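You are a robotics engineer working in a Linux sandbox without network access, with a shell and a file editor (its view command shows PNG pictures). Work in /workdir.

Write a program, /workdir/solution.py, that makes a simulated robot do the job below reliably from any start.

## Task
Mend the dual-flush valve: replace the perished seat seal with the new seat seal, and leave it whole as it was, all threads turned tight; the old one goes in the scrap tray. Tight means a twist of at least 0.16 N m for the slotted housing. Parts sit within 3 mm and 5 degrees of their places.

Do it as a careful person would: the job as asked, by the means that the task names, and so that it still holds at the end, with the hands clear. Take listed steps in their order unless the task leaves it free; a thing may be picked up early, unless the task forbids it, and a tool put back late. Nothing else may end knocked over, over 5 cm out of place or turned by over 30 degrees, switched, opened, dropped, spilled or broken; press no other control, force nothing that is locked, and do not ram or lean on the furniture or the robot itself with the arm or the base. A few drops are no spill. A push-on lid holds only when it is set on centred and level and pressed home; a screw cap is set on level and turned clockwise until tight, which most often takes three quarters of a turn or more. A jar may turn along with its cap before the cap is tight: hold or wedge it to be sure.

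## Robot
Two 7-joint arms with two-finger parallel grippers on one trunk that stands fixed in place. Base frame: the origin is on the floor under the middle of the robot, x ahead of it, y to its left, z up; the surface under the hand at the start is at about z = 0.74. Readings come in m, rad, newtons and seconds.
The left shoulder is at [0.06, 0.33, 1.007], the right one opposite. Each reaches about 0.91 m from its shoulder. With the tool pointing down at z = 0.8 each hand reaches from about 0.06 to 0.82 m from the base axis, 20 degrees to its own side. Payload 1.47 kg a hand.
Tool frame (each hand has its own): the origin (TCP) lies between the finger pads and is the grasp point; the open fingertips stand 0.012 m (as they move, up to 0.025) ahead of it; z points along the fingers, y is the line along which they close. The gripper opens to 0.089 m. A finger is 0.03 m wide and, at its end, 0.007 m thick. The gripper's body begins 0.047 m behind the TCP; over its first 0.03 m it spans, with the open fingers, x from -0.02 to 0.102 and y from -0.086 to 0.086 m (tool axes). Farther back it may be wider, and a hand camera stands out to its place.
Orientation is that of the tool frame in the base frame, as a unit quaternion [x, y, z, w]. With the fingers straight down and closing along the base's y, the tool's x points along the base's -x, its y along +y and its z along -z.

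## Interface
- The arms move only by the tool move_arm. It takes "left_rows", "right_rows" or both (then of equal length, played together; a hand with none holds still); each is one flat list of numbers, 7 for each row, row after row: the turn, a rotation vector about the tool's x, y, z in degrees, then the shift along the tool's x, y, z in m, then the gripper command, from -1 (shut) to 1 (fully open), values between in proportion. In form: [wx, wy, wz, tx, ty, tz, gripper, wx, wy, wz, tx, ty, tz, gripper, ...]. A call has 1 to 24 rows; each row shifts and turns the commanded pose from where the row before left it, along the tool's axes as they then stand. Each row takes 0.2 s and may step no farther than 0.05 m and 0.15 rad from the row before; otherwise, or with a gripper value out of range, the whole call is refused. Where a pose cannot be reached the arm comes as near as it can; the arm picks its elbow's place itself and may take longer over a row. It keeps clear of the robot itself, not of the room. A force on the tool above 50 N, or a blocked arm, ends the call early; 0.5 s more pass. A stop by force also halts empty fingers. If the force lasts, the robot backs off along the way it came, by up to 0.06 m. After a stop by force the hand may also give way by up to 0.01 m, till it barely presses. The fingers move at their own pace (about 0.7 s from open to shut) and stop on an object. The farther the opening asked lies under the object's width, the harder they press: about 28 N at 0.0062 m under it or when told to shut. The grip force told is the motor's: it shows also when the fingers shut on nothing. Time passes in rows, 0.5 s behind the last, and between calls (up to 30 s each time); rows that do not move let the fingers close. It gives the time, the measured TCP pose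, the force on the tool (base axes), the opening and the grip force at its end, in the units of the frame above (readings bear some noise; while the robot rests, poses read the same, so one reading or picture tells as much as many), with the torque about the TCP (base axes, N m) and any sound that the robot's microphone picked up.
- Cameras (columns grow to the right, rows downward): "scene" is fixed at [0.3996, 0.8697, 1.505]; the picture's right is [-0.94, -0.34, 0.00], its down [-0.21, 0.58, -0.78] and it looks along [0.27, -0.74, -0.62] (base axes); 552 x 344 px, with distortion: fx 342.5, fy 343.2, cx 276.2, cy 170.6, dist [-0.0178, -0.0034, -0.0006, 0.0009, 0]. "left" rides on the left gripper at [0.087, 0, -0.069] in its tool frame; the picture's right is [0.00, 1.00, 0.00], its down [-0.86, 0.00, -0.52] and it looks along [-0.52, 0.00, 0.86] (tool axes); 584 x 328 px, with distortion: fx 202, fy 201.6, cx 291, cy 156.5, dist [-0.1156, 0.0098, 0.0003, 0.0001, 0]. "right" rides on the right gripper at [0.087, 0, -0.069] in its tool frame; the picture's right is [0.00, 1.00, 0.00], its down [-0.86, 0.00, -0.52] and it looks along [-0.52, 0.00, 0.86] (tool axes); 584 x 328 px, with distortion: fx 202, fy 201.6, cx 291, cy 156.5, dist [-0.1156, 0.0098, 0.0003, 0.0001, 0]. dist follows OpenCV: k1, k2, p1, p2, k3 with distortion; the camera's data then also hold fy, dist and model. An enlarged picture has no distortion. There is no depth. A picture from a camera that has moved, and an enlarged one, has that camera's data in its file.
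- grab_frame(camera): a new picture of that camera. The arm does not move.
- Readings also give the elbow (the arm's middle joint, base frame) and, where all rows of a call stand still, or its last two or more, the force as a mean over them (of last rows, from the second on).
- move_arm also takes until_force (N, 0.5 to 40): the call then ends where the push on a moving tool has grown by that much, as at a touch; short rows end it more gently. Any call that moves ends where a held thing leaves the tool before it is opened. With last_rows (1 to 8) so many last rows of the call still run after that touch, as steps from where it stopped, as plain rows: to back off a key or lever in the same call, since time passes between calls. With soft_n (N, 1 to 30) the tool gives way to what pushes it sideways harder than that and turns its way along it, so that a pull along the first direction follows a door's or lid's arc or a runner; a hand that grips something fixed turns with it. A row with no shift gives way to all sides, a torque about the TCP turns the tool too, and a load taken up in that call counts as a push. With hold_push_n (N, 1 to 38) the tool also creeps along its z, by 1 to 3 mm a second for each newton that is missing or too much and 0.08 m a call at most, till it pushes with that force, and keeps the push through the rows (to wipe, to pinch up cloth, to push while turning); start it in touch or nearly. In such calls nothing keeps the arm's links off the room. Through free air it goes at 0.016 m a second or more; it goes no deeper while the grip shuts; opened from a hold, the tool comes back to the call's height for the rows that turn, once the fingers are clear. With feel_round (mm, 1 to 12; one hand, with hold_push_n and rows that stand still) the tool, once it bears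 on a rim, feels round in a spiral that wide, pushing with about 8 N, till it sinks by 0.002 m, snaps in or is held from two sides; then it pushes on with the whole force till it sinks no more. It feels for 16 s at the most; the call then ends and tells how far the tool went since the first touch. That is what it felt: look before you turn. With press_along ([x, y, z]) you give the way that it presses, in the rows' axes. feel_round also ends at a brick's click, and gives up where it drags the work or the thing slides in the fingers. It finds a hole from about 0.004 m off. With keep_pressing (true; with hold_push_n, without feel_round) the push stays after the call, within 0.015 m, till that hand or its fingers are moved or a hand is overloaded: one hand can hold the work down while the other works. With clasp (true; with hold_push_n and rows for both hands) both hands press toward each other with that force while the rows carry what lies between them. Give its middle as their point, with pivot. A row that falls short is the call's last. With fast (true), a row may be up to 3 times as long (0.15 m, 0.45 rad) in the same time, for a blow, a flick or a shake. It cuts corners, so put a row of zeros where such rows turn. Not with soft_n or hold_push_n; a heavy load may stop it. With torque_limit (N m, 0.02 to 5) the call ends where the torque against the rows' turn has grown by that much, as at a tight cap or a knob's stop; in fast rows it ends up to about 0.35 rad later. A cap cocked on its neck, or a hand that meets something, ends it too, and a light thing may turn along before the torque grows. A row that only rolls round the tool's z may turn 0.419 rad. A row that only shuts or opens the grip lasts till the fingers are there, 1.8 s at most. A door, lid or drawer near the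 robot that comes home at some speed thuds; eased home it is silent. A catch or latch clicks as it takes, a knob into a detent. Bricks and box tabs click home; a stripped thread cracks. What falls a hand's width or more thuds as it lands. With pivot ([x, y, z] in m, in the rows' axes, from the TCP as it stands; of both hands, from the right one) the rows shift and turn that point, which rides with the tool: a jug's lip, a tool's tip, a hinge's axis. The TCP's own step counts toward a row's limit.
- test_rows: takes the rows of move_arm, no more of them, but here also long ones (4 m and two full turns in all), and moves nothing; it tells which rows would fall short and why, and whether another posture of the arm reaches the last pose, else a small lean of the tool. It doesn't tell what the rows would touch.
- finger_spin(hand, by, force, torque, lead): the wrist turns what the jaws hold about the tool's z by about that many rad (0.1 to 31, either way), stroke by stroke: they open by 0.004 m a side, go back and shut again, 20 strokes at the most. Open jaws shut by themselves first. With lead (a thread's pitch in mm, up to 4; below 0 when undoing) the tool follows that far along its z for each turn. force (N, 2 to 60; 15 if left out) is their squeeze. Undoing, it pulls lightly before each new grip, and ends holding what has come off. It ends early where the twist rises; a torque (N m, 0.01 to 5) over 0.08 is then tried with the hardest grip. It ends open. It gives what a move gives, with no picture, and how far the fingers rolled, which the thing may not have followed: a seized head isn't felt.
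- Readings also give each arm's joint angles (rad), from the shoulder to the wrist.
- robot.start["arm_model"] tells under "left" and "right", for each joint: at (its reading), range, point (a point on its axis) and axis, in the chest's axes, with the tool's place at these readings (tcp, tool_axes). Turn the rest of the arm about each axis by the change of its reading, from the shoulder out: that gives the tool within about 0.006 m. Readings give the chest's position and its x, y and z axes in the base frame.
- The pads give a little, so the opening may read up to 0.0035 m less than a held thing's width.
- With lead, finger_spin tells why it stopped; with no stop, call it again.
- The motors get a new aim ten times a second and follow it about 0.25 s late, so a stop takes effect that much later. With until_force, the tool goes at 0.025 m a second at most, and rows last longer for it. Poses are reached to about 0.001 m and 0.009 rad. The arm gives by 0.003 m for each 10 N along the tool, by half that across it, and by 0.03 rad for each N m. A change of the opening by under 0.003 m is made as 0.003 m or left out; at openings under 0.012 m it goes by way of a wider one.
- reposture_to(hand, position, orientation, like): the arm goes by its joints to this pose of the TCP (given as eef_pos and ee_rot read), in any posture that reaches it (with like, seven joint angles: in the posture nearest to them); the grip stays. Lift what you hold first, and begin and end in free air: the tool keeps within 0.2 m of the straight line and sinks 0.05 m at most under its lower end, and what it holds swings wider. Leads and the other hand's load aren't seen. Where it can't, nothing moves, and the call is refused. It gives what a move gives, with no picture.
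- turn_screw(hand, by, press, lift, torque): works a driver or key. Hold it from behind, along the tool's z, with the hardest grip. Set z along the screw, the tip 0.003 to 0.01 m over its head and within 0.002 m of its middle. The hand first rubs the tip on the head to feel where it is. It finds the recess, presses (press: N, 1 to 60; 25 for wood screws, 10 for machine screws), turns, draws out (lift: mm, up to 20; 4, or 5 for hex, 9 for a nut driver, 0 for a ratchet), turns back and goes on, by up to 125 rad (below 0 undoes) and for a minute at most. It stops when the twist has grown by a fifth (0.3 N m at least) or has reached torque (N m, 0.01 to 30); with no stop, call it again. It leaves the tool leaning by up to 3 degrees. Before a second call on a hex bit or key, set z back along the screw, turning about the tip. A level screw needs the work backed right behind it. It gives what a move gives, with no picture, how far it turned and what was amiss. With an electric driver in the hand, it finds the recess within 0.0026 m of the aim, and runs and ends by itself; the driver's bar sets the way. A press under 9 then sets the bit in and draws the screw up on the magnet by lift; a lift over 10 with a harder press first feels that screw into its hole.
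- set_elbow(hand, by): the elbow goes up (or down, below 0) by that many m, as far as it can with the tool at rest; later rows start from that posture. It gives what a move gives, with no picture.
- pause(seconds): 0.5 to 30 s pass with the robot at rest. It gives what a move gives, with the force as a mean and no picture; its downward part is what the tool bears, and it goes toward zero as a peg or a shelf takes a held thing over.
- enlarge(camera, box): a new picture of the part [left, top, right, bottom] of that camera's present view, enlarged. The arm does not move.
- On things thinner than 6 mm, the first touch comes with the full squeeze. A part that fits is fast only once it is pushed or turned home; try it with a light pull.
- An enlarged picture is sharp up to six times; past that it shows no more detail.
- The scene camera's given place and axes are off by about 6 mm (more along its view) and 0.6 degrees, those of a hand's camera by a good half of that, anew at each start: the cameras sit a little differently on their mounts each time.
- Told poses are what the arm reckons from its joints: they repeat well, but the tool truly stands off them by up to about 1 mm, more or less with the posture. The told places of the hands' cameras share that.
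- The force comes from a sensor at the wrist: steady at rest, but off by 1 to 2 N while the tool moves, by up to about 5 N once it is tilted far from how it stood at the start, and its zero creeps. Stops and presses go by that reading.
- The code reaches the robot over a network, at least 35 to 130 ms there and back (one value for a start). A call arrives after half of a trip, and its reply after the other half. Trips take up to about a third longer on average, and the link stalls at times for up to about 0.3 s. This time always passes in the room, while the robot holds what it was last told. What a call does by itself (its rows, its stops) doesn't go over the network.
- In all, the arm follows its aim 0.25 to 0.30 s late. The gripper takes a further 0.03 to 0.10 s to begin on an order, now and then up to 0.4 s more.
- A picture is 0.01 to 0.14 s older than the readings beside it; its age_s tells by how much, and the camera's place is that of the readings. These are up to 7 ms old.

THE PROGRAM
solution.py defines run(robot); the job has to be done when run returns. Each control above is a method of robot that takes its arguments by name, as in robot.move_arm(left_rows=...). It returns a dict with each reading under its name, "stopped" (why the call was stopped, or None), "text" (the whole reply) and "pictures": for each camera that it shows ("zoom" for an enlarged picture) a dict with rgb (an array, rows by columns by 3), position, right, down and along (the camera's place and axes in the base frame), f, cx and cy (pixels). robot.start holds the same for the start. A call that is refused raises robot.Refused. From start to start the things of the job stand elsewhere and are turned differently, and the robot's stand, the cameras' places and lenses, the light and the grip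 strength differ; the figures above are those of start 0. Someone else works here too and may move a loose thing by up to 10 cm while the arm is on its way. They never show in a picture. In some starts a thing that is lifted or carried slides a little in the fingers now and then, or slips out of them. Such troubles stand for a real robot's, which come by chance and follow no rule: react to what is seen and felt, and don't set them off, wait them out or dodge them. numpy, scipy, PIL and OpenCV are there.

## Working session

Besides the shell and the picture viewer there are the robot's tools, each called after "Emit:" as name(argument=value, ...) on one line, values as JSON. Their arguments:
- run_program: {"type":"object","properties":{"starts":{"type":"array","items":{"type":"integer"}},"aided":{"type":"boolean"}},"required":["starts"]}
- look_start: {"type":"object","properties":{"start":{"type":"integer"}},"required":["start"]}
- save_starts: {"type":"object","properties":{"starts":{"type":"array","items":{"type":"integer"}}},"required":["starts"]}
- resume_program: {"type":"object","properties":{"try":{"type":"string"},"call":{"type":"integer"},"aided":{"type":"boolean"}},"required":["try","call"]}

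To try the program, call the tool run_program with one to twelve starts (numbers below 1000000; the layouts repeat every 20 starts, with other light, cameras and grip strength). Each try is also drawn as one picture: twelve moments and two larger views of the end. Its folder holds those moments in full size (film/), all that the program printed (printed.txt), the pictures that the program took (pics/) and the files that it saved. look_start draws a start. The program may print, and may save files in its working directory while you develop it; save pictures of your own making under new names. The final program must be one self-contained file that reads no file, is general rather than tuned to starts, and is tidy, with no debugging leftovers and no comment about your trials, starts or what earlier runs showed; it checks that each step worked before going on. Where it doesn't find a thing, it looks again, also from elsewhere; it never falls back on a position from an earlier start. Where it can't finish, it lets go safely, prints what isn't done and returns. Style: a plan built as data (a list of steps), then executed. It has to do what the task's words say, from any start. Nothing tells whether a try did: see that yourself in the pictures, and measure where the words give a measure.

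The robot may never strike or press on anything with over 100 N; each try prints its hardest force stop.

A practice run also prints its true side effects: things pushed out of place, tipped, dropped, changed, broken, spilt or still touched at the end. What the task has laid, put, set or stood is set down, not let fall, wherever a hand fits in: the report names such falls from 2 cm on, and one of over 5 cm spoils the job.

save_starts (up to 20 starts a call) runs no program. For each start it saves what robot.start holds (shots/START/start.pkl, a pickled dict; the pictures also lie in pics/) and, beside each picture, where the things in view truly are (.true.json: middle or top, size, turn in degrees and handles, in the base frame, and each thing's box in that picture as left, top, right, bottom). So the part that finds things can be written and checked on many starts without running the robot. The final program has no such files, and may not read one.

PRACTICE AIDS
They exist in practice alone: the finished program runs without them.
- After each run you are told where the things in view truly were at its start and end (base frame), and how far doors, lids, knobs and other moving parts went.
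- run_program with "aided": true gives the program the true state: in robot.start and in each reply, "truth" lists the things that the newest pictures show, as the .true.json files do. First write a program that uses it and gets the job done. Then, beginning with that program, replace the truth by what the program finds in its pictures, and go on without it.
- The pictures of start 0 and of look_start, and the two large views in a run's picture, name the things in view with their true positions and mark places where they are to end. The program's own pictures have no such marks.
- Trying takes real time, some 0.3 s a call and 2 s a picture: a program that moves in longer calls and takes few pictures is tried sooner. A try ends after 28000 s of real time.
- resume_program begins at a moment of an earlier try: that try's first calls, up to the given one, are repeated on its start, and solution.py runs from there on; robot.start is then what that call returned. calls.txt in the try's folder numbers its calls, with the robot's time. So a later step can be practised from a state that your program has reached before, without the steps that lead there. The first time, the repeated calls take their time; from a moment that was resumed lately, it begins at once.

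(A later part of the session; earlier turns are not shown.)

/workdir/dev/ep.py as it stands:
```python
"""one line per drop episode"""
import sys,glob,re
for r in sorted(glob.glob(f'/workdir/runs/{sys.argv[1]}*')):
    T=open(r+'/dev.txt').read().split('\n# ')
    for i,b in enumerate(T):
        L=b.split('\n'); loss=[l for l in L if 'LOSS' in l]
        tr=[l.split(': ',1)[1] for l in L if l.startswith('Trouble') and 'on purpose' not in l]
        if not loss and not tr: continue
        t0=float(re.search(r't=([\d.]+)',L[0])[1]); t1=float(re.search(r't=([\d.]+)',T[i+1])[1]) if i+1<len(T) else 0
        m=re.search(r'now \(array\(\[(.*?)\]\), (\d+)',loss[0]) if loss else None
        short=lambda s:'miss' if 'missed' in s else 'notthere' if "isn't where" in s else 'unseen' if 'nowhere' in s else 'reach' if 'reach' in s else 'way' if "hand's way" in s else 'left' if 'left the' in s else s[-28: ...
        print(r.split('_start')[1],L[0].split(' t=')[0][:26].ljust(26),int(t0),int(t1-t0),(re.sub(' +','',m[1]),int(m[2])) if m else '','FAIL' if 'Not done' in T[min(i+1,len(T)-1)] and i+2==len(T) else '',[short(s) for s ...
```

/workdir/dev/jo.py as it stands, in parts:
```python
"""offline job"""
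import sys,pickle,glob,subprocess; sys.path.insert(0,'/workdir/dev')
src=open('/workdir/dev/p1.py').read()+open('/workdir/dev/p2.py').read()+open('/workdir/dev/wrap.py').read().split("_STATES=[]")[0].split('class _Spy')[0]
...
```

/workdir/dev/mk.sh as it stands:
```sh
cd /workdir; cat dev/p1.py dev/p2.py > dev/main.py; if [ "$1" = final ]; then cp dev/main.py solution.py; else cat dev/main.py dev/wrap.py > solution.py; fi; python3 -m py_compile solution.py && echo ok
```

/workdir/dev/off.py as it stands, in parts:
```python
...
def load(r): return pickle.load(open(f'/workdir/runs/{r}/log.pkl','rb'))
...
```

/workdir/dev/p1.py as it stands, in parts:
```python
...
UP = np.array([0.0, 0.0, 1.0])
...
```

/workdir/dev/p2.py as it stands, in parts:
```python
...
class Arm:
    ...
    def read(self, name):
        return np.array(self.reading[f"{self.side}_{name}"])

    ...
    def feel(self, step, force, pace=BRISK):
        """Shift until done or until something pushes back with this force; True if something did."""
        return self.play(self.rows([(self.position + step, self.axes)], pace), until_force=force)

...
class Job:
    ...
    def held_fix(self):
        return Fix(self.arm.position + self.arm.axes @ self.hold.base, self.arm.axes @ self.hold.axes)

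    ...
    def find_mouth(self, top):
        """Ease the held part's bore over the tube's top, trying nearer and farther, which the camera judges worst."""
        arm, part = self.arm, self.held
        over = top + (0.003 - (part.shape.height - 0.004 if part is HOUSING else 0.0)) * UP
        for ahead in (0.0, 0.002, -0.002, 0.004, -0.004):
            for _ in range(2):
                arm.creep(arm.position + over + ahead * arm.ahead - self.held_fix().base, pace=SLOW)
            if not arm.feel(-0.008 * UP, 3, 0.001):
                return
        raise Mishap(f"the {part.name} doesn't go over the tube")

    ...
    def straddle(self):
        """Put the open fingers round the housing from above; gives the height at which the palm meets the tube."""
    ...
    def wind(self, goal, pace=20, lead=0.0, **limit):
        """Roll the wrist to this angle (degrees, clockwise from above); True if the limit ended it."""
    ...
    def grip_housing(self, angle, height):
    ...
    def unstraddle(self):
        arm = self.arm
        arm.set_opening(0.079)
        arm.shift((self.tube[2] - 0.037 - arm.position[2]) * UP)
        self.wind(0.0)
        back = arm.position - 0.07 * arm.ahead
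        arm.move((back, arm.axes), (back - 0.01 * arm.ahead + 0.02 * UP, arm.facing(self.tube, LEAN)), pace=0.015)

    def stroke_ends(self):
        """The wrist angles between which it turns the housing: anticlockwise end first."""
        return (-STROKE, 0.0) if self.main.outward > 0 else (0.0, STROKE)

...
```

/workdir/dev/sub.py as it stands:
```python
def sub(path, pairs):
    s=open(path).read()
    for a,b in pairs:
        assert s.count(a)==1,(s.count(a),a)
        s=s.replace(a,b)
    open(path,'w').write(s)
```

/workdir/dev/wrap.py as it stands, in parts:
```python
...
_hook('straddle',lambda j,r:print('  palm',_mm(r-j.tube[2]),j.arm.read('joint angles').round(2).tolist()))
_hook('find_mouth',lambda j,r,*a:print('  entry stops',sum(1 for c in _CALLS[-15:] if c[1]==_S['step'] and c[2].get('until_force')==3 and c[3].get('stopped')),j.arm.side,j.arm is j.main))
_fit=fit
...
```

```bash
cd /workdir && for r in runs/034*; do echo $r $(grep "entry stops" $r/dev.txt | awk '{printf "%s%s ", $3, ($5=="True"?"":"*")}'); done; sed -n '/# press on/,$p' runs/034_start58/dev.txt | cut -c1-200 | head -16;  python3 - <<'EOF'
import pickle
for r,step in(('034_start58','press'),('034_start65','fit the stop'),('034_start66','fit the hous')):
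    C=pickle.load(open(f'runs/{r}/calls.pkl','rb')); n=0
    for c in C:
        if c[1].startswith(step) and c[2].get('until_force')==3 and n<7:
            side='left' if '65' in r else 'right'; n+=1
            print(r,c[3]['t'],c[3][side+'_eef_pos'],c[3][side+'_contact_force'],(c[3]['stopped'] or '')[:30])
EOF
```

```text
runs/034_start54 0* 0 0 0 2 0 0
runs/034_start56 0 0 0 0 0 0 2
runs/034_start57 0* 0 0 0 0 0 0
runs/034_start58 0 2 0 0 0 0 0
runs/034_start59 0 0 0 0 0 0 2
runs/034_start60 2 2 0 0 0 0 2
runs/034_start61 0 0 0 0 0 0 2
runs/034_start62 0* 0 0 0 0 0 0
runs/034_start63 0* 2 0 0 2 0 2
runs/034_start64 0 2 0 0 0 0 2
runs/034_start65 0 0 0 0 0 0 2
runs/034_start66 0 0 0 0 0 0 2
# press on the top cap t=722.5 call=453
   ! t=723.8 ['test_rows', 'left hand would fall short: row 1, 2 (row 1: joint 1, 7 at its end (1 is at the shoulder); short by 0.094 m and 0.262 rad; another posture of the arm ']
   ! t=728.1 ['reposture_to', '']
  spot top cap t=729.2 q=1.00 tilt=180.0 err=[-1.3, 0.5, 0.9] T=0 yaw=-101.0
  exam top cap t=729.2 q=0.86 tilt=0.0 err=[0.6, -0.2, 0.4] T=0 yaw=-101.0
  choose left pick at [-0.18  0.  ] d 0.49 lean 42 swing 16 room 65.5 cost 0.0 spent 1
  near top cap t=737.9 q=1.00 tilt=0.0 err=[-0.4, -0.0, 1.3] T=0 yaw=-101.0
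  hand top cap t=745.9 q=0.91 tilt=0.1 err=[-0.1, -0.4, 0.9] T=0 yaw=-101.0
     slide [0.5, 0.0, 0.0] gap 0.0304 gf 23.0
  hand top cap t=751.2 q=0.88 tilt=0.3 err=[-0.2, -0.3, 0.8] T=1 yaw=-90.0
     slide [0.6, 0.0, 0.1] gap 0.0304 gf 22.7
  tubeseen g=0.95 q=0.94 shift [-0.0, -0.1, -0.3] err [0.3, -0.2, 0.7]
Trouble while trying to press on the top cap: the top cap doesn't go over the tube
  LOSS top cap t 776.1 hand at [-0.004  0.001  0.239] now (array([-0.003,  0.001,  0.249]), 1) True
  hand top cap t=781.0 q=0.88 tilt=0.3 err=[-0.7, -0.6, 0.5] T=1 yaw=-91.0
     slide [0.4, 0.1, 0.1] gap 0.0304 gf 22.6
034_start58 742.4 [0.3598, -0.4297, 1.1711] [0.4, -0.5, -0.2] 
034_start58 756.2 [0.3598, -0.4297, 1.1711] [0.4, -0.5, 0.0] stopped in row 9 (left hand): 
034_start58 760.3 [0.3598, -0.4297, 1.1711] [0.1, -0.5, 0.1] stopped in row 7 (left hand): 
034_start58 764.7 [0.3598, -0.4297, 1.171] [0.3, -0.4, 0.0] stopped in row 9 (left hand): 
034_start58 769.1 [0.3598, -0.4297, 1.1711] [0.2, -0.5, 0.0] stopped in row 7 (left hand): 
034_start58 773.4 [0.3598, -0.4297, 1.1711] [0.4, -0.3, -0.2] stopped in row 7 (left hand): 
034_start58 817.3 [0.3598, -0.4297, 1.1711] [0.3, -0.5, 0.0] 
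034_start65 671.5 [0.3879, -0.0783, 0.7695] [-0.5, -1.5, 1.2] 
034_start65 685.5 [0.6063, 0.1601, 1.0056] [0.6, -1.2, 1.4] stopped in row 8 (left hand): 
034_start65 689.4 [0.6077, 0.1603, 1.0073] [0.1, -1.2, 1.7] stopped in row 6 (left hand): 
034_start65 693.7 [0.6047, 0.1601, 1.0044] [1.2, -1.5, 1.3] stopped in row 9 (left hand): 
034_start65 697.9 [0.6095, 0.1601, 1.0081] [0.3, -1.3, 2.1] stopped in row 7 (left hand): 
034_start65 702.4 [0.6031, 0.1603, 1.0071] [1.3, -1.3, 2.4] stopped in row 8 (left hand): 
034_start65 746.6 [0.3875, -0.0792, 0.7701] [-0.5, -1.7, 1.2] 
034_start66 552.7 [0.3899, -0.6578, 0.8444] [0.0, -0.2, -1.3] 
034_start66 579.5 [0.6059, -0.3376, 0.9626] [0.8, -0.8, -1.5] stopped in row 9 (right hand):
034_start66 583.5 [0.6075, -0.3381, 0.9661] [-0.2, -0.2, -1.0] stopped in row 5 (right hand):
034_start66 587.6 [0.6041, -0.337, 0.9673] [0.5, -0.2, 0.0] stopped in row 7 (right hand):
034_start66 591.7 [0.6084, -0.3388, 0.9673] [-1.0, 0.0, -1.2] stopped in row 6 (right hand):
034_start66 595.5 [0.6016, -0.3355, 0.9695] [0.3, -0.1, -0.4] stopped in row 5 (right hand):
034_start66 645.0 [0.3899, -0.658, 0.8452] [0.0, -0.3, -1.1] 
```

```bash
cd /workdir && cat > /tmp/e1.py <<'EOF'
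import sys; sys.path.insert(0,'/workdir/dev')
from sub import sub
sub('dev/p2.py',[('''            if not arm.feel(-0.008 * UP, 3, 0.001):
                return
''','''            arm.feel(-0.008 * UP, 5, 0.001)
            if self.held_fix().base[2] < over[2] - 0.0055:
                return
''')])
s=open('dev/wrap.py').read()
s=s.replace("sum(1 for c in _CALLS[-15:] if c[1]==_S['step'] and c[2].get('until_force')==3 and c[3].get('stopped'))","sum(1 for c in _CALLS[-15:] if c[1]==_S['step'] and c[2].get('until_force')==5 and c[3].get('stopped'))")
open('dev/wrap.py','w').write(s)
EOF
python3 /tmp/e1.py && sh dev/mk.sh; python3 dev/ep.py 034; for s in 58 60 65; do sed -n '/# fit the float/,/# fit the ball/p' runs/034_start$s/dev.txt | cut -c1-150 | head -9; done; sed -n '/# fit the lift/,/# fit the fl/p' runs/034_start61/dev.txt | cut -c1-150 | head -9; grep -h "hand new seat" runs/034*/dev.txt | cut -c17-100
```

```text
ok
57 take off the ballast ring  163 54 ('-0.,0.001,0.151', 0)  ['left']
58 fit the float              452 75   ['notthere']
58 press on the top cap       722 116 ('-0.003,0.001,0.249', 1)  ["cap doesn't go over the tube"]
59 lay the perished seal in t 284 138 ('0.242,-0.365,0.004', 0)  ['left']
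60 fit the float              447 69   ['notthere']
61 fit the lift disc          357 73   ['miss']
65 fit the float              424 71   ['notthere']
65 fit the stop collar        654 116 ('-0.003,0.001,0.247', 1)  ["lar doesn't go over the tube"]
66 fit the housing            532 150 ('-0.004,0.001,0.185', 1)  ["ing doesn't go over the tube"]
# fit the float t=452.4 call=283
  spot half-flus t=457.8 q=1.00 tilt=0.0 err=[0.2, -1.1, 0.9] T=0 yaw=-49.0
  exam half-flus t=457.8 q=0.84 tilt=0.0 err=[0.2, -0.3, 0.2] T=0 yaw=-49.0
  choose left pick at [-0.1   0.42] d 0.46 lean 42 swing 16 room 54.9 cost 0.0 spent 1
  near half-flus t=466.8 NONE true=([0.599, 0.472, 0.76], 0) seen=True
Trouble while trying to fit the float: the half-flush float isn't where it seemed to be
  mouth g=0.92 q=0.76 shift [-0.3, -0.5, 0.0] err [0.1, -0.6, 0.9]
  spot half-flus t=479.6 q=1.00 tilt=0.0 err=[-1.6, -0.7, 0.9] T=0 yaw=-49.0
  exam half-flus t=479.6 q=0.86 tilt=0.0 err=[0.0, -0.2, 0.1] T=0 yaw=-49.0
# fit the float t=447.9 call=273
  spot half-flus t=452.4 q=1.00 tilt=0.0 err=[-2.6, 0.7, 0.6] T=0 yaw=-136.0
  exam half-flus t=452.4 q=0.86 tilt=0.0 err=[-2.4, 0.8, 0.5] T=0 yaw=-136.0
  choose left pick at [-0.28 -0.36] d 0.59 lean 42 swing 16 room 44.0 cost 0.0 spent 1
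  near half-flus t=460.7 NONE true=([0.319, -0.145, 0.76], 0) seen=True
Trouble while trying to fit the float: the half-flush float isn't where it seemed to be
  mouth g=0.71 q=0.85 shift [-0.7, -0.0, -0.0] err [-0.3, -0.2, 0.6]
  spot half-flus t=473.1 q=1.00 tilt=0.0 err=[0.0, 1.5, 0.6] T=0 yaw=-136.0
  exam half-flus t=473.1 q=0.93 tilt=0.0 err=[-0.4, 1.2, -0.3] T=0 yaw=-136.0
# fit the float t=424.5 call=263
  spot half-flus t=429.5 q=0.95 tilt=0.0 err=[-2.9, -0.7, 0.2] T=0 yaw=-137.0
  exam half-flus t=429.5 q=0.91 tilt=0.0 err=[-0.5, -0.9, -1.0] T=0 yaw=-137.0
  choose left pick at [-0.32 -0.46] d 0.67 lean 42 swing 16 room 47.8 cost 0.0 spent 1
  near half-flus t=437.8 NONE true=([0.26, -0.39, 0.76], 0) seen=True
Trouble while trying to fit the float: the half-flush float isn't where it seemed to be
  mouth g=0.93 q=0.78 shift [-0.1, -0.5, 0.0] err [0.2, -0.6, 0.2]
  spot half-flus t=450.5 q=0.99 tilt=0.0 err=[1.4, 0.3, 0.2] T=0 yaw=-137.0
  exam half-flus t=450.5 q=0.99 tilt=0.0 err=[-0.2, 0.8, -0.4] T=0 yaw=-137.0
# fit the lift disc t=357.8 call=236
  spot lift disc t=361.9 q=1.00 tilt=180.0 err=[-6.3, -0.6, 1.9] T=0 yaw=-54.0
  exam lift disc t=361.9 q=0.89 tilt=0.0 err=[0.8, -0.5, 1.8] T=0 yaw=-54.0
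  choose right pick at [-0.14  0.38] d 0.69 lean 42 swing 16 room 25.0 cost 0.0 spent 1
  near lift disc t=370.9 q=0.96 tilt=0.0 err=[0.6, 0.8, 1.6] T=0 yaw=-54.0
Trouble while trying to fit the lift disc: the fingers missed the lift disc
  mouth g=0.69 q=0.89 shift [-0.2, 0.2, -0.0] err [0.9, 0.8, 1.9]
  spot lift disc t=388.4 q=1.00 tilt=180.0 err=[-6.1, -1.6, 1.9] T=0 yaw=-68.0
  exam lift disc t=388.4 q=0.90 tilt=0.0 err=[0.4, 0.1, 1.8] T=0 yaw=-68.0
 t=336.6 q=0.71 tilt=1.4 err=[-1.6, -1.2, -0.2] T=0 yaw=-55.0
 t=342.6 q=0.82 tilt=1.7 err=[-1.1, -2.2, 0.1] T=0 yaw=-83.0
 t=334.5 q=0.94 tilt=1.8 err=[0.2, 0.0, 0.5] T=1 yaw=-111.0
 t=341.3 q=0.91 tilt=1.5 err=[0.2, -0.4, -0.1] T=1 yaw=-141.0
 t=360.1 q=0.89 tilt=1.8 err=[0.1, 0.7, -1.4] T=0 yaw=-103.0
 t=367.5 q=0.91 tilt=0.2 err=[0.4, 0.2, 1.1] T=1 yaw=-126.0
 t=359.6 q=0.97 tilt=0.9 err=[0.9, -0.7, 1.4] T=0 yaw=-69.0
 t=366.5 q=0.82 tilt=1.7 err=[0.1, -0.4, 1.9] T=0 yaw=-97.0
 t=445.8 q=0.96 tilt=1.5 err=[-1.0, -0.4, -1.7] T=1 yaw=-81.0
 t=453.8 q=0.97 tilt=1.8 err=[0.3, -0.2, -0.3] T=1 yaw=-104.0
 t=346.8 q=0.82 tilt=1.6 err=[-1.2, 0.3, 0.6] T=0 yaw=-83.0
 t=352.8 q=0.80 tilt=1.1 err=[-0.5, 0.5, 1.0] T=0 yaw=-113.0
 t=329.1 q=0.82 tilt=2.6 err=[0.3, 0.4, 2.2] T=1 yaw=-102.0
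 t=335.8 q=0.91 tilt=2.6 err=[0.4, 0.4, 1.8] T=1 yaw=-133.0
 t=324.2 q=0.85 tilt=2.7 err=[-0.3, 1.9, -1.3] T=2 yaw=-65.0
 t=329.9 q=0.83 tilt=2.7 err=[-0.3, 1.1, -0.6] T=2 yaw=-89.0
 t=336.5 q=0.87 tilt=1.6 err=[-1.4, -1.4, 0.0] T=1 yaw=-64.0
 t=344.0 q=0.85 tilt=1.4 err=[-0.7, -1.6, -0.0] T=1 yaw=-93.0
 t=336.7 q=0.94 tilt=1.9 err=[0.4, -1.7, -0.8] T=1 yaw=-83.0
 t=343.7 q=0.96 tilt=1.8 err=[-0.2, -1.3, -0.2] T=1 yaw=-104.0
 t=343.6 q=0.82 tilt=1.0 err=[-1.1, -0.2, -0.0] T=0 yaw=-79.0
 t=349.6 q=0.85 tilt=1.0 err=[0.1, 0.1, 0.4] T=0 yaw=-106.0
 t=354.3 q=0.85 tilt=1.0 err=[0.2, 0.8, 0.7] T=1 yaw=-90.0
 t=360.5 q=0.85 tilt=1.3 err=[0.3, 0.3, 0.5] T=0 yaw=-118.0
```

```bash
cd /workdir && python3 - <<'EOF'
import pickle
L=pickle.load(open('runs/034_start62/log.pkl','rb'))
print([e['truth']['slotted housing'] for e in L if 'slotted housing' in e['truth']][-1])
C=pickle.load(open('runs/034_start62/calls.pkl','rb'))
from scipy.spatial.transform import Rotation as R
import numpy as np
for n,step,k,r in C:
    if step.startswith(('unscrew','screw')) and n=='move_arm':
        q=R.from_quat(r['right_ee_rot']).as_matrix()
        print(step[:5],r['t'],k,r['right_eef_pos'][2],'yaw',round(np.degrees(np.arctan2(q[1,0],q[0,0])),1),'T',r['right_ft_torque'][2],'Fz',r['right_contact_force'][2],r['right_finger_gap'],(r['stopped'] or '')[:60],r.get('heard',''))
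EOF
ls dev
```

```text
{'name': 'slotted housing', 'centre': [0.61, -0.04, 0.865], 'size': [0.059, 0.059, 0.12], 'yaw': -69.0, 'tilt': 0, 'foot_top_z': [0.805, 0.925]}
unscr 73.0 {} 1.0446 yaw -179.6 T 0.01 Fz 0.4 0.0792  
unscr 74.4 {} 1.0446 yaw -168.2 T 0.02 Fz 0.5 0.0792  
unscr 76.3 {} 0.9417 yaw -167.8 T 0.01 Fz 0.3 0.0792  
unscr 78.9 {'until_force': 8} 0.9422 yaw -167.8 T 0.01 Fz 0.2 0.0792  
unscr 81.0 {'until_force': 2.5} 0.9323 yaw -167.8 T 0.01 Fz 0.9 0.0724 stopped in row 8 (right hand): the force on the tool changed 
unscr 81.7 {} 0.9337 yaw -167.9 T 0.01 Fz 0.1 0.0724  
unscr 84.9 {} 0.9345 yaw -53.4 T 0.02 Fz -0.1 0.0724  
unscr 85.6 {} 0.9343 yaw -53.1 T 0.01 Fz 0.4 0.0724  
unscr 87.1 {} 0.9344 yaw -53.1 T 0.01 Fz 0.4 0.0576  
unscr 89.1 {} 0.9346 yaw -27.8 T -0.04 Fz 0.8 0.0576  
unscr 92.0 {} 0.936 yaw -167.5 T 0.03 Fz 2.9 0.0576  
unscr 93.0 {} 0.9348 yaw -167.5 T 0.01 Fz 0.1 0.072  
unscr 93.7 {} 0.935 yaw -167.5 T 0.02 Fz 0.2 0.072  
unscr 96.9 {} 0.9346 yaw -53.0 T 0.02 Fz 0.3 0.072  
unscr 97.7 {} 0.9345 yaw -52.8 T 0.02 Fz 0.3 0.072  
unscr 99.1 {} 0.9347 yaw -52.8 T 0.02 Fz 0.3 0.058  
unscr 101.1 {} 0.9348 yaw -27.4 T -0.01 Fz 0.3 0.058  
unscr 103.9 {} 0.9362 yaw -167.4 T 0.05 Fz 2.3 0.058  
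unscr 104.8 {} 0.935 yaw -167.4 T 0.01 Fz 0.1 0.072  
unscr 105.6 {} 0.9352 yaw -167.4 T 0.02 Fz 0.1 0.072  
unscr 108.7 {} 0.9346 yaw -52.8 T 0.01 Fz -0.1 0.072  
unscr 109.5 {} 0.9349 yaw -52.5 T 0.02 Fz 0.1 0.072  
unscr 111.0 {} 0.9353 yaw -52.5 T 0.02 Fz 2.6 0.058  
unscr 112.9 {} 0.9354 yaw -27.4 T -0.03 Fz 2.0 0.058  
unscr 115.9 {} 0.9368 yaw -166.8 T -0.01 Fz 2.3 0.058  
unscr 116.8 {} 0.9355 yaw -166.8 T 0.02 Fz 0.2 0.072  
unscr 117.8 {} 0.9355 yaw -166.8 T 0.02 Fz 0.2 0.0792  
unscr 118.6 {} 0.9419 yaw -166.8 T -0.01 Fz 0.2 0.0792  
unscr 119.3 {} 0.942 yaw -167.3 T 0.0 Fz 0.0 0.0792  
unscr 122.1 {} 0.9619 yaw -168.5 T 0.01 Fz 0.4 0.0792  
screw 540.5 {} 0.9413 yaw -168.3 T 0.01 Fz -0.1 0.0788  
screw 543.2 {'until_force': 8} 0.9404 yaw -168.4 T 0.02 Fz 0.1 0.0788  
screw 545.3 {'until_force': 2.5} 0.9321 yaw -168.4 T 0.01 Fz 0.8 0.072 stopped in row 8 (right hand): the force on the tool changed 
screw 546.0 {} 0.9364 yaw -168.4 T 0.01 Fz 0.1 0.072  
screw 546.8 {} 0.9361 yaw -168.4 T 0.01 Fz 0.1 0.072  
screw 548.3 {} 0.9364 yaw -168.3 T 0.0 Fz 2.4 0.0576  
screw 553.4 {'torque_limit': 0.1} 0.9348 yaw -53.7 T 0.02 Fz 3.0 0.0576  
screw 554.4 {} 0.9335 yaw -53.2 T 0.01 Fz 0.1 0.072  
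screw 555.1 {} 0.9365 yaw -53.2 T 0.01 Fz 0.1 0.072  
screw 558.4 {} 0.9367 yaw -168.0 T 0.01 Fz 0.1 0.072  
screw 559.1 {} 0.9356 yaw -168.0 T 0.01 Fz 0.0 0.072  
screw 560.6 {} 0.9357 yaw -168.0 T 0.02 Fz 0.2 0.058  
screw 566.2 {'torque_limit': 0.1} 0.9342 yaw -52.8 T 0.0 Fz 1.7 0.058  
screw 567.1 {} 0.9341 yaw -52.8 T 0.01 Fz 0.0 0.072  
screw 567.9 {} 0.9354 yaw -52.8 T 0.01 Fz -0.2 0.072  
screw 571.2 {} 0.936 yaw -167.7 T 0.0 Fz 0.1 0.072  
screw 572.0 {} 0.9359 yaw -167.9 T 0.01 Fz 0.2 0.072  
screw 573.7 {} 0.9361 yaw -167.9 T 0.02 Fz 0.1 0.0576  
screw 578.6 {'torque_limit': 0.1} 0.9348 yaw -22.0 T -0.15 Fz 1.1 0.0576 stopped in row 20 (right hand): the torque grew by the amoun 
screw 579.3 {} 0.9348 yaw -24.2 T 0.21 Fz 0.3 0.0576  
screw 580.1 {} 0.9348 yaw -26.2 T 0.23 Fz 0.3 0.0576  
screw 580.8 {} 0.9348 yaw -28.8 T 0.23 Fz 0.2 0.0576  
screw 581.6 {} 0.9348 yaw -31.4 T 0.29 Fz 0.4 0.0576  
screw 582.4 {} 0.9347 yaw -33.8 T 0.31 Fz 0.2 0.0576  
screw 583.3 {} 0.9347 yaw -34.3 T 0.01 Fz 0.0 0.0788  
screw 584.1 {} 0.9417 yaw -34.3 T 0.01 Fz -0.1 0.0788  
screw 587.2 {} 0.9414 yaw -168.2 T 0.02 Fz 0.0 0.0788  
screw 590.1 {} 0.9617 yaw -168.6 T 0.04 Fz 0.2 0.0788  
calls.py
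collect.py
e1.py
e10.py
e11.py
e2.py
e3.py
e4.py
e5.py
e6.py
e7.py
e8.py
e9.py
ep.py
jo.py
joints.py
lib.py
lm.py
logmont.py
main.py
mk.sh
mkr.py
mkx.py
mont.py
moved.py
off.py
p1.py
p1_v1.py
p1_v2.py
p2.py
p2_v1.py
p2_v2.py
slides.py
st.py
sub.py
t1.py
t10.py
t11.py
t12.py
t2.py
t3.py
t4.py
t5.py
t6.py
t7.py
t8.py
t9.py
v1.py
v2.py
v3.py
v4.py
vis.py
wrap.py
x1.py
x2.py
x3.py
x4.py
x5.py
x6.py
x7.py
x8.py
xh.py
```

```bash
cd /workdir && cat > dev/x9.py <<'EOF'

def _probe(job):
    arm=job.main; palm=job.straddle(); low,high=job.stroke_ends(); mid=(low+high)/2
    job.grip_housing(mid,palm+0.003)
    def note():
        r=job.robot.grab_frame(camera='scene'); t=_T['slotted housing']; s=_T.get('repair stand',{})
        print('wound',round(job.wound-mid,1),'T',arm.read('ft_torque')[2],'yaw',t['yaw'],'z',t['centre'][2],'stand',s.get('yaw'),arm.reading.get('heard',''),arm.reading['stopped'])
    note()
    for i in range(20): job.wind(job.wound-2.5); note()
    for i in range(45):
        job.wind(job.wound+2.5); note()
        if abs(arm.read('ft_torque')[2])>1.2: break
    job.unstraddle()
PLAN=PLAN[:3]+[('probe',_probe)]
EOF
cat dev/p1.py dev/p2.py dev/wrap.py dev/x9.py > solution.py
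```

```text
(no output)
```

Emit:
run_program(starts=[62,60], aided=true)

```text
start 62: the program ran to its end; ended at 149 s after 206 calls; force stops 0; side effects: none; picture: runs/035_start62/film.png
truly, at the start (base frame, m): new seat seal middle [0.599, 0.245, 0.76], turned -64.0 degrees; stop collar middle [0.61, -0.04, 0.934], turned -90.0 degrees; slotted housing middle [0.61, -0.04, 0.865], turned -90.0 degrees; top cap middle [0.61, -0.04, 0.974], turned -90.0 degrees; scrap top [0.649, -0.351, 0.744], turned -115.0 degrees
truly, at the end (base frame, m): new seat seal middle [0.599, 0.245, 0.76], turned -64.0 degrees; lift disc middle [0.61, -0.04, 0.837], turned -90.0 degrees; stop collar middle [0.508, -0.2, 0.749], turned -101.0 degrees; slotted housing middle [0.61, -0.04, 0.865], turned -90.0 degrees; top cap middle [0.43, -0.039, 0.751], turned -80.0 degrees; perished seat seal middle [0.61, -0.04, 0.825], turned -90.0 degrees; scrap top [0.649, -0.351, 0.744], turned -115.0 degrees; repair stand middle [0.61, -0.04, 0.859], turned -90.0 degrees; new seal board middle [0.59, 0.24, 0.75], turned -64.0 degrees; dual-flush valve leaflet middle [0.856, 0.086, 0.873], turned -77.0 degrees; scrap tray middle [0.649, -0.351, 0.757], turned -115.0 degrees
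The valve is mended.

start 60: the program ran to its end; ended at 173 s after 203 calls; force stops 0; side effects: none; picture: runs/035_start60/film.png
truly, at the start (base frame, m): new seat seal middle [0.623, 0.455, 0.76], turned -83.0 degrees; stop collar middle [0.61, 0.16, 0.934], turned -90.0 degrees; slotted housing middle [0.61, 0.16, 0.865], turned -90.0 degrees; top cap middle [0.61, 0.16, 0.974], turned -90.0 degrees; scrap top [0.612, -0.101, 0.744], turned -57.0 degrees
truly, at the end (base frame, m): new seat seal middle [0.623, 0.455, 0.76], turned -83.0 degrees; lift disc middle [0.61, 0.16, 0.837], turned -90.0 degrees; stop collar middle [0.39, -0.079, 0.749], turned -124.0 degrees; slotted housing middle [0.61, 0.16, 0.865], turned -90.0 degrees; top cap middle [0.449, 0.04, 0.751], turned -109.0 degrees; perished seat seal middle [0.61, 0.16, 0.825], turned -90.0 degrees; scrap top [0.612, -0.101, 0.744], turned -57.0 degrees; repair stand middle [0.61, 0.16, 0.859], turned -90.0 degrees; scrap tray middle [0.612, -0.101, 0.757], turned -57.0 degrees; new seal board middle [0.613, 0.454, 0.75], turned -83.0 degrees; dual-flush valve leaflet middle [0.883, 0.263, 0.873], turned -91.0 degrees
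The valve is mended.
```

```bash
cd /workdir && paste <(sed -n '/# probe/,$p' runs/035_start62/dev.txt | cut -c1-70) <(sed -n '/# probe/,$p' runs/035_start60/dev.txt | cut -c1-70) | sed 's/None//g; s/stand/s/g'
```

```text
# probe t=74.0 call=61	# probe t=80.1 call=58
  palm -46.5 [0.73, 0.58, -0.33, 1.38, 0.19, 1.22, -2.97]	  palm -46.7 [0.86, 0.47, -0.69, 1.63, 0.32, 1.15, -3.06]
wound 0.4 T 0.01 yaw -90.0 z 0.865 s -90.0  	wound -0.4 T 0.0 yaw -90.0 z 0.865 s -90.0  
wound -1.6 T -0.27 yaw -88.0 z 0.865 s -90.0  	wound -2.1 T -0.3 yaw -88.0 z 0.865 s -90.0  
wound -4.1 T -0.29 yaw -85.0 z 0.865 s -90.0  	wound -4.4 T -0.29 yaw -86.0 z 0.865 s -90.0  
wound -6.7 T -0.26 yaw -83.0 z 0.865 s -90.0  	wound -7.1 T -0.29 yaw -83.0 z 0.865 s -90.0  
wound -9.3 T -0.24 yaw -80.0 z 0.865 s -90.0  	wound -9.9 T -0.25 yaw -81.0 z 0.865 s -90.0  
wound -11.8 T -0.2 yaw -78.0 z 0.865 s -90.0  	wound -12.0 T -0.22 yaw -78.0 z 0.865 s -90.0  
wound -14.4 T -0.2 yaw -75.0 z 0.865 s -90.0  	wound -15.0 T -0.18 yaw -75.0 z 0.865 s -90.0  
wound -17.1 T -0.14 yaw -73.0 z 0.865 s -90.0  	wound -17.3 T -0.18 yaw -73.0 z 0.865 s -90.0  
wound -19.4 T -0.12 yaw -70.0 z 0.865 s -90.0  	wound -20.0 T -0.15 yaw -71.0 z 0.865 s -90.0  
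wound -21.8 T -0.1 yaw -68.0 z 0.865 s -90.0  	wound -22.6 T -0.12 yaw -68.0 z 0.865 s -90.0  
wound -24.5 T -0.03 yaw -65.0 z 0.865 s -90.0  	wound -25.2 T -0.08 yaw -65.0 z 0.865 s -90.0  
wound -27.2 T -0.03 yaw -62.0 z 0.865 s -90.0  	wound -27.5 T -0.06 yaw -63.0 z 0.865 s -90.0  
wound -29.6 T -0.01 yaw -60.0 z 0.865 s -90.0  	wound -30.0 T -0.02 yaw -60.0 z 0.865 s -90.0  
wound -32.0 T 0.0 yaw -57.0 z 0.865 s -90.0  	wound -32.6 T -0.02 yaw -58.0 z 0.865 s -90.0  
wound -34.6 T -0.03 yaw -55.0 z 0.865 s -90.0  	wound -35.0 T -0.04 yaw -56.0 z 0.865 s -90.0  
wound -36.9 T -0.03 yaw -53.0 z 0.865 s -90.0  	wound -37.7 T -0.04 yaw -53.0 z 0.865 s -90.0  
wound -39.5 T -0.02 yaw -50.0 z 0.865 s -90.0  	wound -39.9 T -0.02 yaw -51.0 z 0.865 s -90.0  
wound -42.0 T -0.02 yaw -48.0 z 0.865 s -90.0  	wound -42.5 T -0.03 yaw -48.0 z 0.865 s -90.0  
wound -44.4 T -0.01 yaw -45.0 z 0.865 s -90.0  	wound -44.9 T -0.05 yaw -46.0 z 0.865 s -90.0  
wound -46.9 T -0.02 yaw -43.0 z 0.865 s -90.0  	wound -47.6 T -0.04 yaw -43.0 z 0.865 s -90.0  
wound -49.7 T -0.03 yaw -40.0 z 0.865 s -90.0  	wound -50.2 T -0.04 yaw -40.0 z 0.865 s -90.0  
wound -47.3 T 0.03 yaw -42.0 z 0.865 s -90.0  	wound -47.8 T 0.02 yaw -43.0 z 0.865 s -90.0  
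wound -45.0 T 0.04 yaw -45.0 z 0.865 s -90.0  	wound -45.0 T -0.01 yaw -45.0 z 0.865 s -90.0  
wound -42.1 T 0.06 yaw -47.0 z 0.865 s -90.0  	wound -42.6 T 0.02 yaw -48.0 z 0.865 s -90.0  
wound -39.7 T 0.04 yaw -50.0 z 0.865 s -90.0  	wound -40.0 T 0.02 yaw -50.0 z 0.865 s -90.0  
wound -37.3 T 0.06 yaw -52.0 z 0.865 s -90.0  	wound -37.6 T 0.02 yaw -53.0 z 0.865 s -90.0  
wound -34.7 T 0.03 yaw -55.0 z 0.865 s -90.0  	wound -35.3 T 0.02 yaw -55.0 z 0.865 s -90.0  
wound -32.2 T 0.03 yaw -57.0 z 0.865 s -90.0  	wound -32.8 T 0.02 yaw -58.0 z 0.865 s -90.0  
wound -29.6 T 0.02 yaw -60.0 z 0.865 s -90.0  	wound -30.3 T 0.03 yaw -60.0 z 0.865 s -90.0  
wound -27.4 T 0.03 yaw -62.0 z 0.865 s -90.0  	wound -27.8 T 0.03 yaw -63.0 z 0.865 s -90.0  
wound -24.8 T 0.06 yaw -65.0 z 0.865 s -90.0  	wound -25.3 T 0.07 yaw -65.0 z 0.865 s -90.0  
wound -22.6 T 0.09 yaw -67.0 z 0.865 s -90.0  	wound -22.9 T 0.09 yaw -68.0 z 0.865 s -90.0  
wound -20.0 T 0.11 yaw -70.0 z 0.865 s -90.0  	wound -20.4 T 0.11 yaw -70.0 z 0.865 s -90.0  
wound -17.6 T 0.15 yaw -72.0 z 0.865 s -90.0  	wound -18.1 T 0.15 yaw -73.0 z 0.865 s -90.0  
wound -15.1 T 0.21 yaw -74.0 z 0.865 s -90.0  	wound -15.6 T 0.17 yaw -75.0 z 0.865 s -90.0  
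wound -12.7 T 0.23 yaw -77.0 z 0.865 s -90.0  	wound -13.1 T 0.21 yaw -77.0 z 0.865 s -90.0  
wound -10.0 T 0.23 yaw -80.0 z 0.865 s -90.0  	wound -10.7 T 0.24 yaw -80.0 z 0.865 s -90.0  
wound -7.9 T 0.25 yaw -82.0 z 0.865 s -90.0  	wound -8.0 T 0.24 yaw -83.0 z 0.865 s -90.0  
wound -5.2 T 0.32 yaw -84.0 z 0.865 s -90.0  	wound -5.9 T 0.28 yaw -85.0 z 0.865 s -90.0  
wound -2.7 T 0.31 yaw -87.0 z 0.865 s -90.0  	wound -3.4 T 0.29 yaw -87.0 z 0.865 s -90.0  
wound -0.3 T 0.27 yaw -89.0 z 0.865 s -90.0  	wound -0.8 T 0.29 yaw -90.0 z 0.865 s -90.0  
wound 1.8 T 0.56 yaw -90.0 z 0.865 s -90.0  	wound 0.9 T 0.77 yaw -90.0 z 0.865 s -90.0  
wound 4.0 T 0.63 yaw -90.0 z 0.865 s -90.0  	wound 3.6 T 0.53 yaw -90.0 z 0.865 s -90.0  
wound 6.7 T 0.71 yaw -90.0 z 0.865 s -90.0  	wound 6.3 T 0.57 yaw -90.0 z 0.865 s -90.0  
wound 9.4 T 0.53 yaw -90.0 z 0.865 s -90.0  	wound 9.0 T 0.52 yaw -90.0 z 0.865 s -90.0  
wound 12.3 T 0.34 yaw -90.0 z 0.865 s -90.0  	wound 11.0 T 0.62 yaw -90.0 z 0.865 s -90.0  
wound 14.7 T 0.33 yaw -90.0 z 0.865 s -90.0  	wound 13.7 T 0.72 yaw -90.0 z 0.865 s -90.0  
wound 16.8 T 0.52 yaw -90.0 z 0.865 s -90.0  	wound 16.4 T 0.62 yaw -90.0 z 0.865 s -90.0  
wound 19.3 T 0.65 yaw -90.0 z 0.865 s -90.0  	wound 19.3 T 0.33 yaw -90.0 z 0.865 s -90.0  
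wound 21.5 T 0.74 yaw -90.0 z 0.865 s -90.0  	wound 21.3 T 0.51 yaw -90.0 z 0.865 s -90.0  
wound 24.4 T 0.57 yaw -90.0 z 0.865 s -90.0  	wound 23.4 T 0.66 yaw -90.0 z 0.865 s -90.0  
wound 26.7 T 0.5 yaw -90.0 z 0.865 s -90.0  	wound 26.0 T 0.76 yaw -90.0 z 0.865 s -90.0  
wound 29.9 T 0.32 yaw -90.0 z 0.865 s -90.0  	wound 28.7 T 0.72 yaw -90.0 z 0.865 s -90.0  
wound 31.9 T 0.54 yaw -90.0 z 0.865 s -90.0  	wound 31.2 T 0.57 yaw -90.0 z 0.865 s -90.0  
wound 34.1 T 0.63 yaw -90.0 z 0.865 s -90.0  	wound 34.1 T 0.46 yaw -90.0 z 0.865 s -90.0  
wound 36.6 T 0.73 yaw -90.0 z 0.865 s -90.0  	wound 36.7 T 0.42 yaw -90.0 z 0.865 s -90.0  
wound 39.4 T 0.55 yaw -90.0 z 0.865 s -90.0  	wound 38.9 T 0.42 yaw -90.0 z 0.865 s -90.0  
wound 42.1 T 0.51 yaw -90.0 z 0.865 s -90.0  	wound 41.1 T 0.61 yaw -90.0 z 0.865 s -90.0  
wound 44.7 T 0.43 yaw -90.0 z 0.865 s -90.0  	wound 43.3 T 0.8 yaw -90.0 z 0.865 s -90.0  
wound 46.8 T 0.47 yaw -90.0 z 0.865 s -90.0  	wound 46.3 T 0.74 yaw -90.0 z 0.865 s -90.0  
wound 49.6 T 0.58 yaw -90.0 z 0.865 s -90.0  	wound 48.4 T 0.61 yaw -90.0 z 0.865 s -90.0  
wound 51.4 T 0.73 yaw -90.0 z 0.865 s -90.0  	wound 51.3 T 0.47 yaw -90.0 z 0.865 s -90.0  
wound 54.6 T 0.53 yaw -90.0 z 0.865 s -90.0  	wound 53.7 T 0.63 yaw -90.0 z 0.865 s -90.0  
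wound 57.5 T 0.34 yaw -90.0 z 0.865 s -90.0  	wound 55.7 T 0.74 yaw -90.0 z 0.865 s -90.0  
wound 59.4 T 0.44 yaw -90.0 z 0.865 s -90.0  	wound 58.2 T 0.85 yaw -90.0 z 0.865 s -90.0  
wound 61.7 T 0.6 yaw -90.0 z 0.865 s -90.0  	wound 61.4 T 0.58 yaw -90.0 z 0.865 s -90.0  
  unstraddle wound 184.2 T [0.05 0.04 0.6 ] grips 0	  unstraddle wound -61.1 T [-0.01 -0.07  0.58] grips 0
The valve is mended.	The valve is mended.
```

```bash
cd /workdir && python3 - <<'EOF'
import pickle,glob,collections,re
c=collections.Counter()
for r in sorted(glob.glob('runs/03[234]*')):
    C=pickle.load(open(r+'/calls.pkl','rb'))
    for n,step,k,rep in C:
        for l in rep['text'].split('\n'):
            if l.startswith('heard'): c[(step,l,k.get('until_force'))]+=1
for k,v in c.items(): print(v,k)
print([k for k in rep])
EOF
```

```text
32 ('take off the top cap', 'heard: pop', 25)
25 ('press on the top cap', 'heard: snap', 18)
1 ('press on the top cap', 'heard: thud', None)
3 ('press on the top cap', 'heard: snap', None)
2 ('fit the lift disc', 'heard: thud', None)
1 ('take off the top cap', 'heard: thud', None)
1 ('take off the stop collar', 'heard: thud', None)
1 ('take off the ballast ring', 'heard: thud', None)
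1 ('fit the float', 'heard: thud', None)
1 ('lay the perished seal in the scrap tray', 'heard: thud, thud', None)
['stopped', 'text', 't', 'left_eef_pos', 'left_ee_rot', 'left_contact_force', 'left_ft_torque', 'left_finger_gap', 'left_gripper_force', 'left_joint angles', 'left_elbow', 'right_eef_pos', 'right_ee_rot', 'right_contact_force', 'right_ft_torque', 'right_finger_gap', 'right_gripper_force', 'right_joint angles', 'right_elbow', "right joints allow a turn about the tool's z of", 'chest position', 'chest axes']
```

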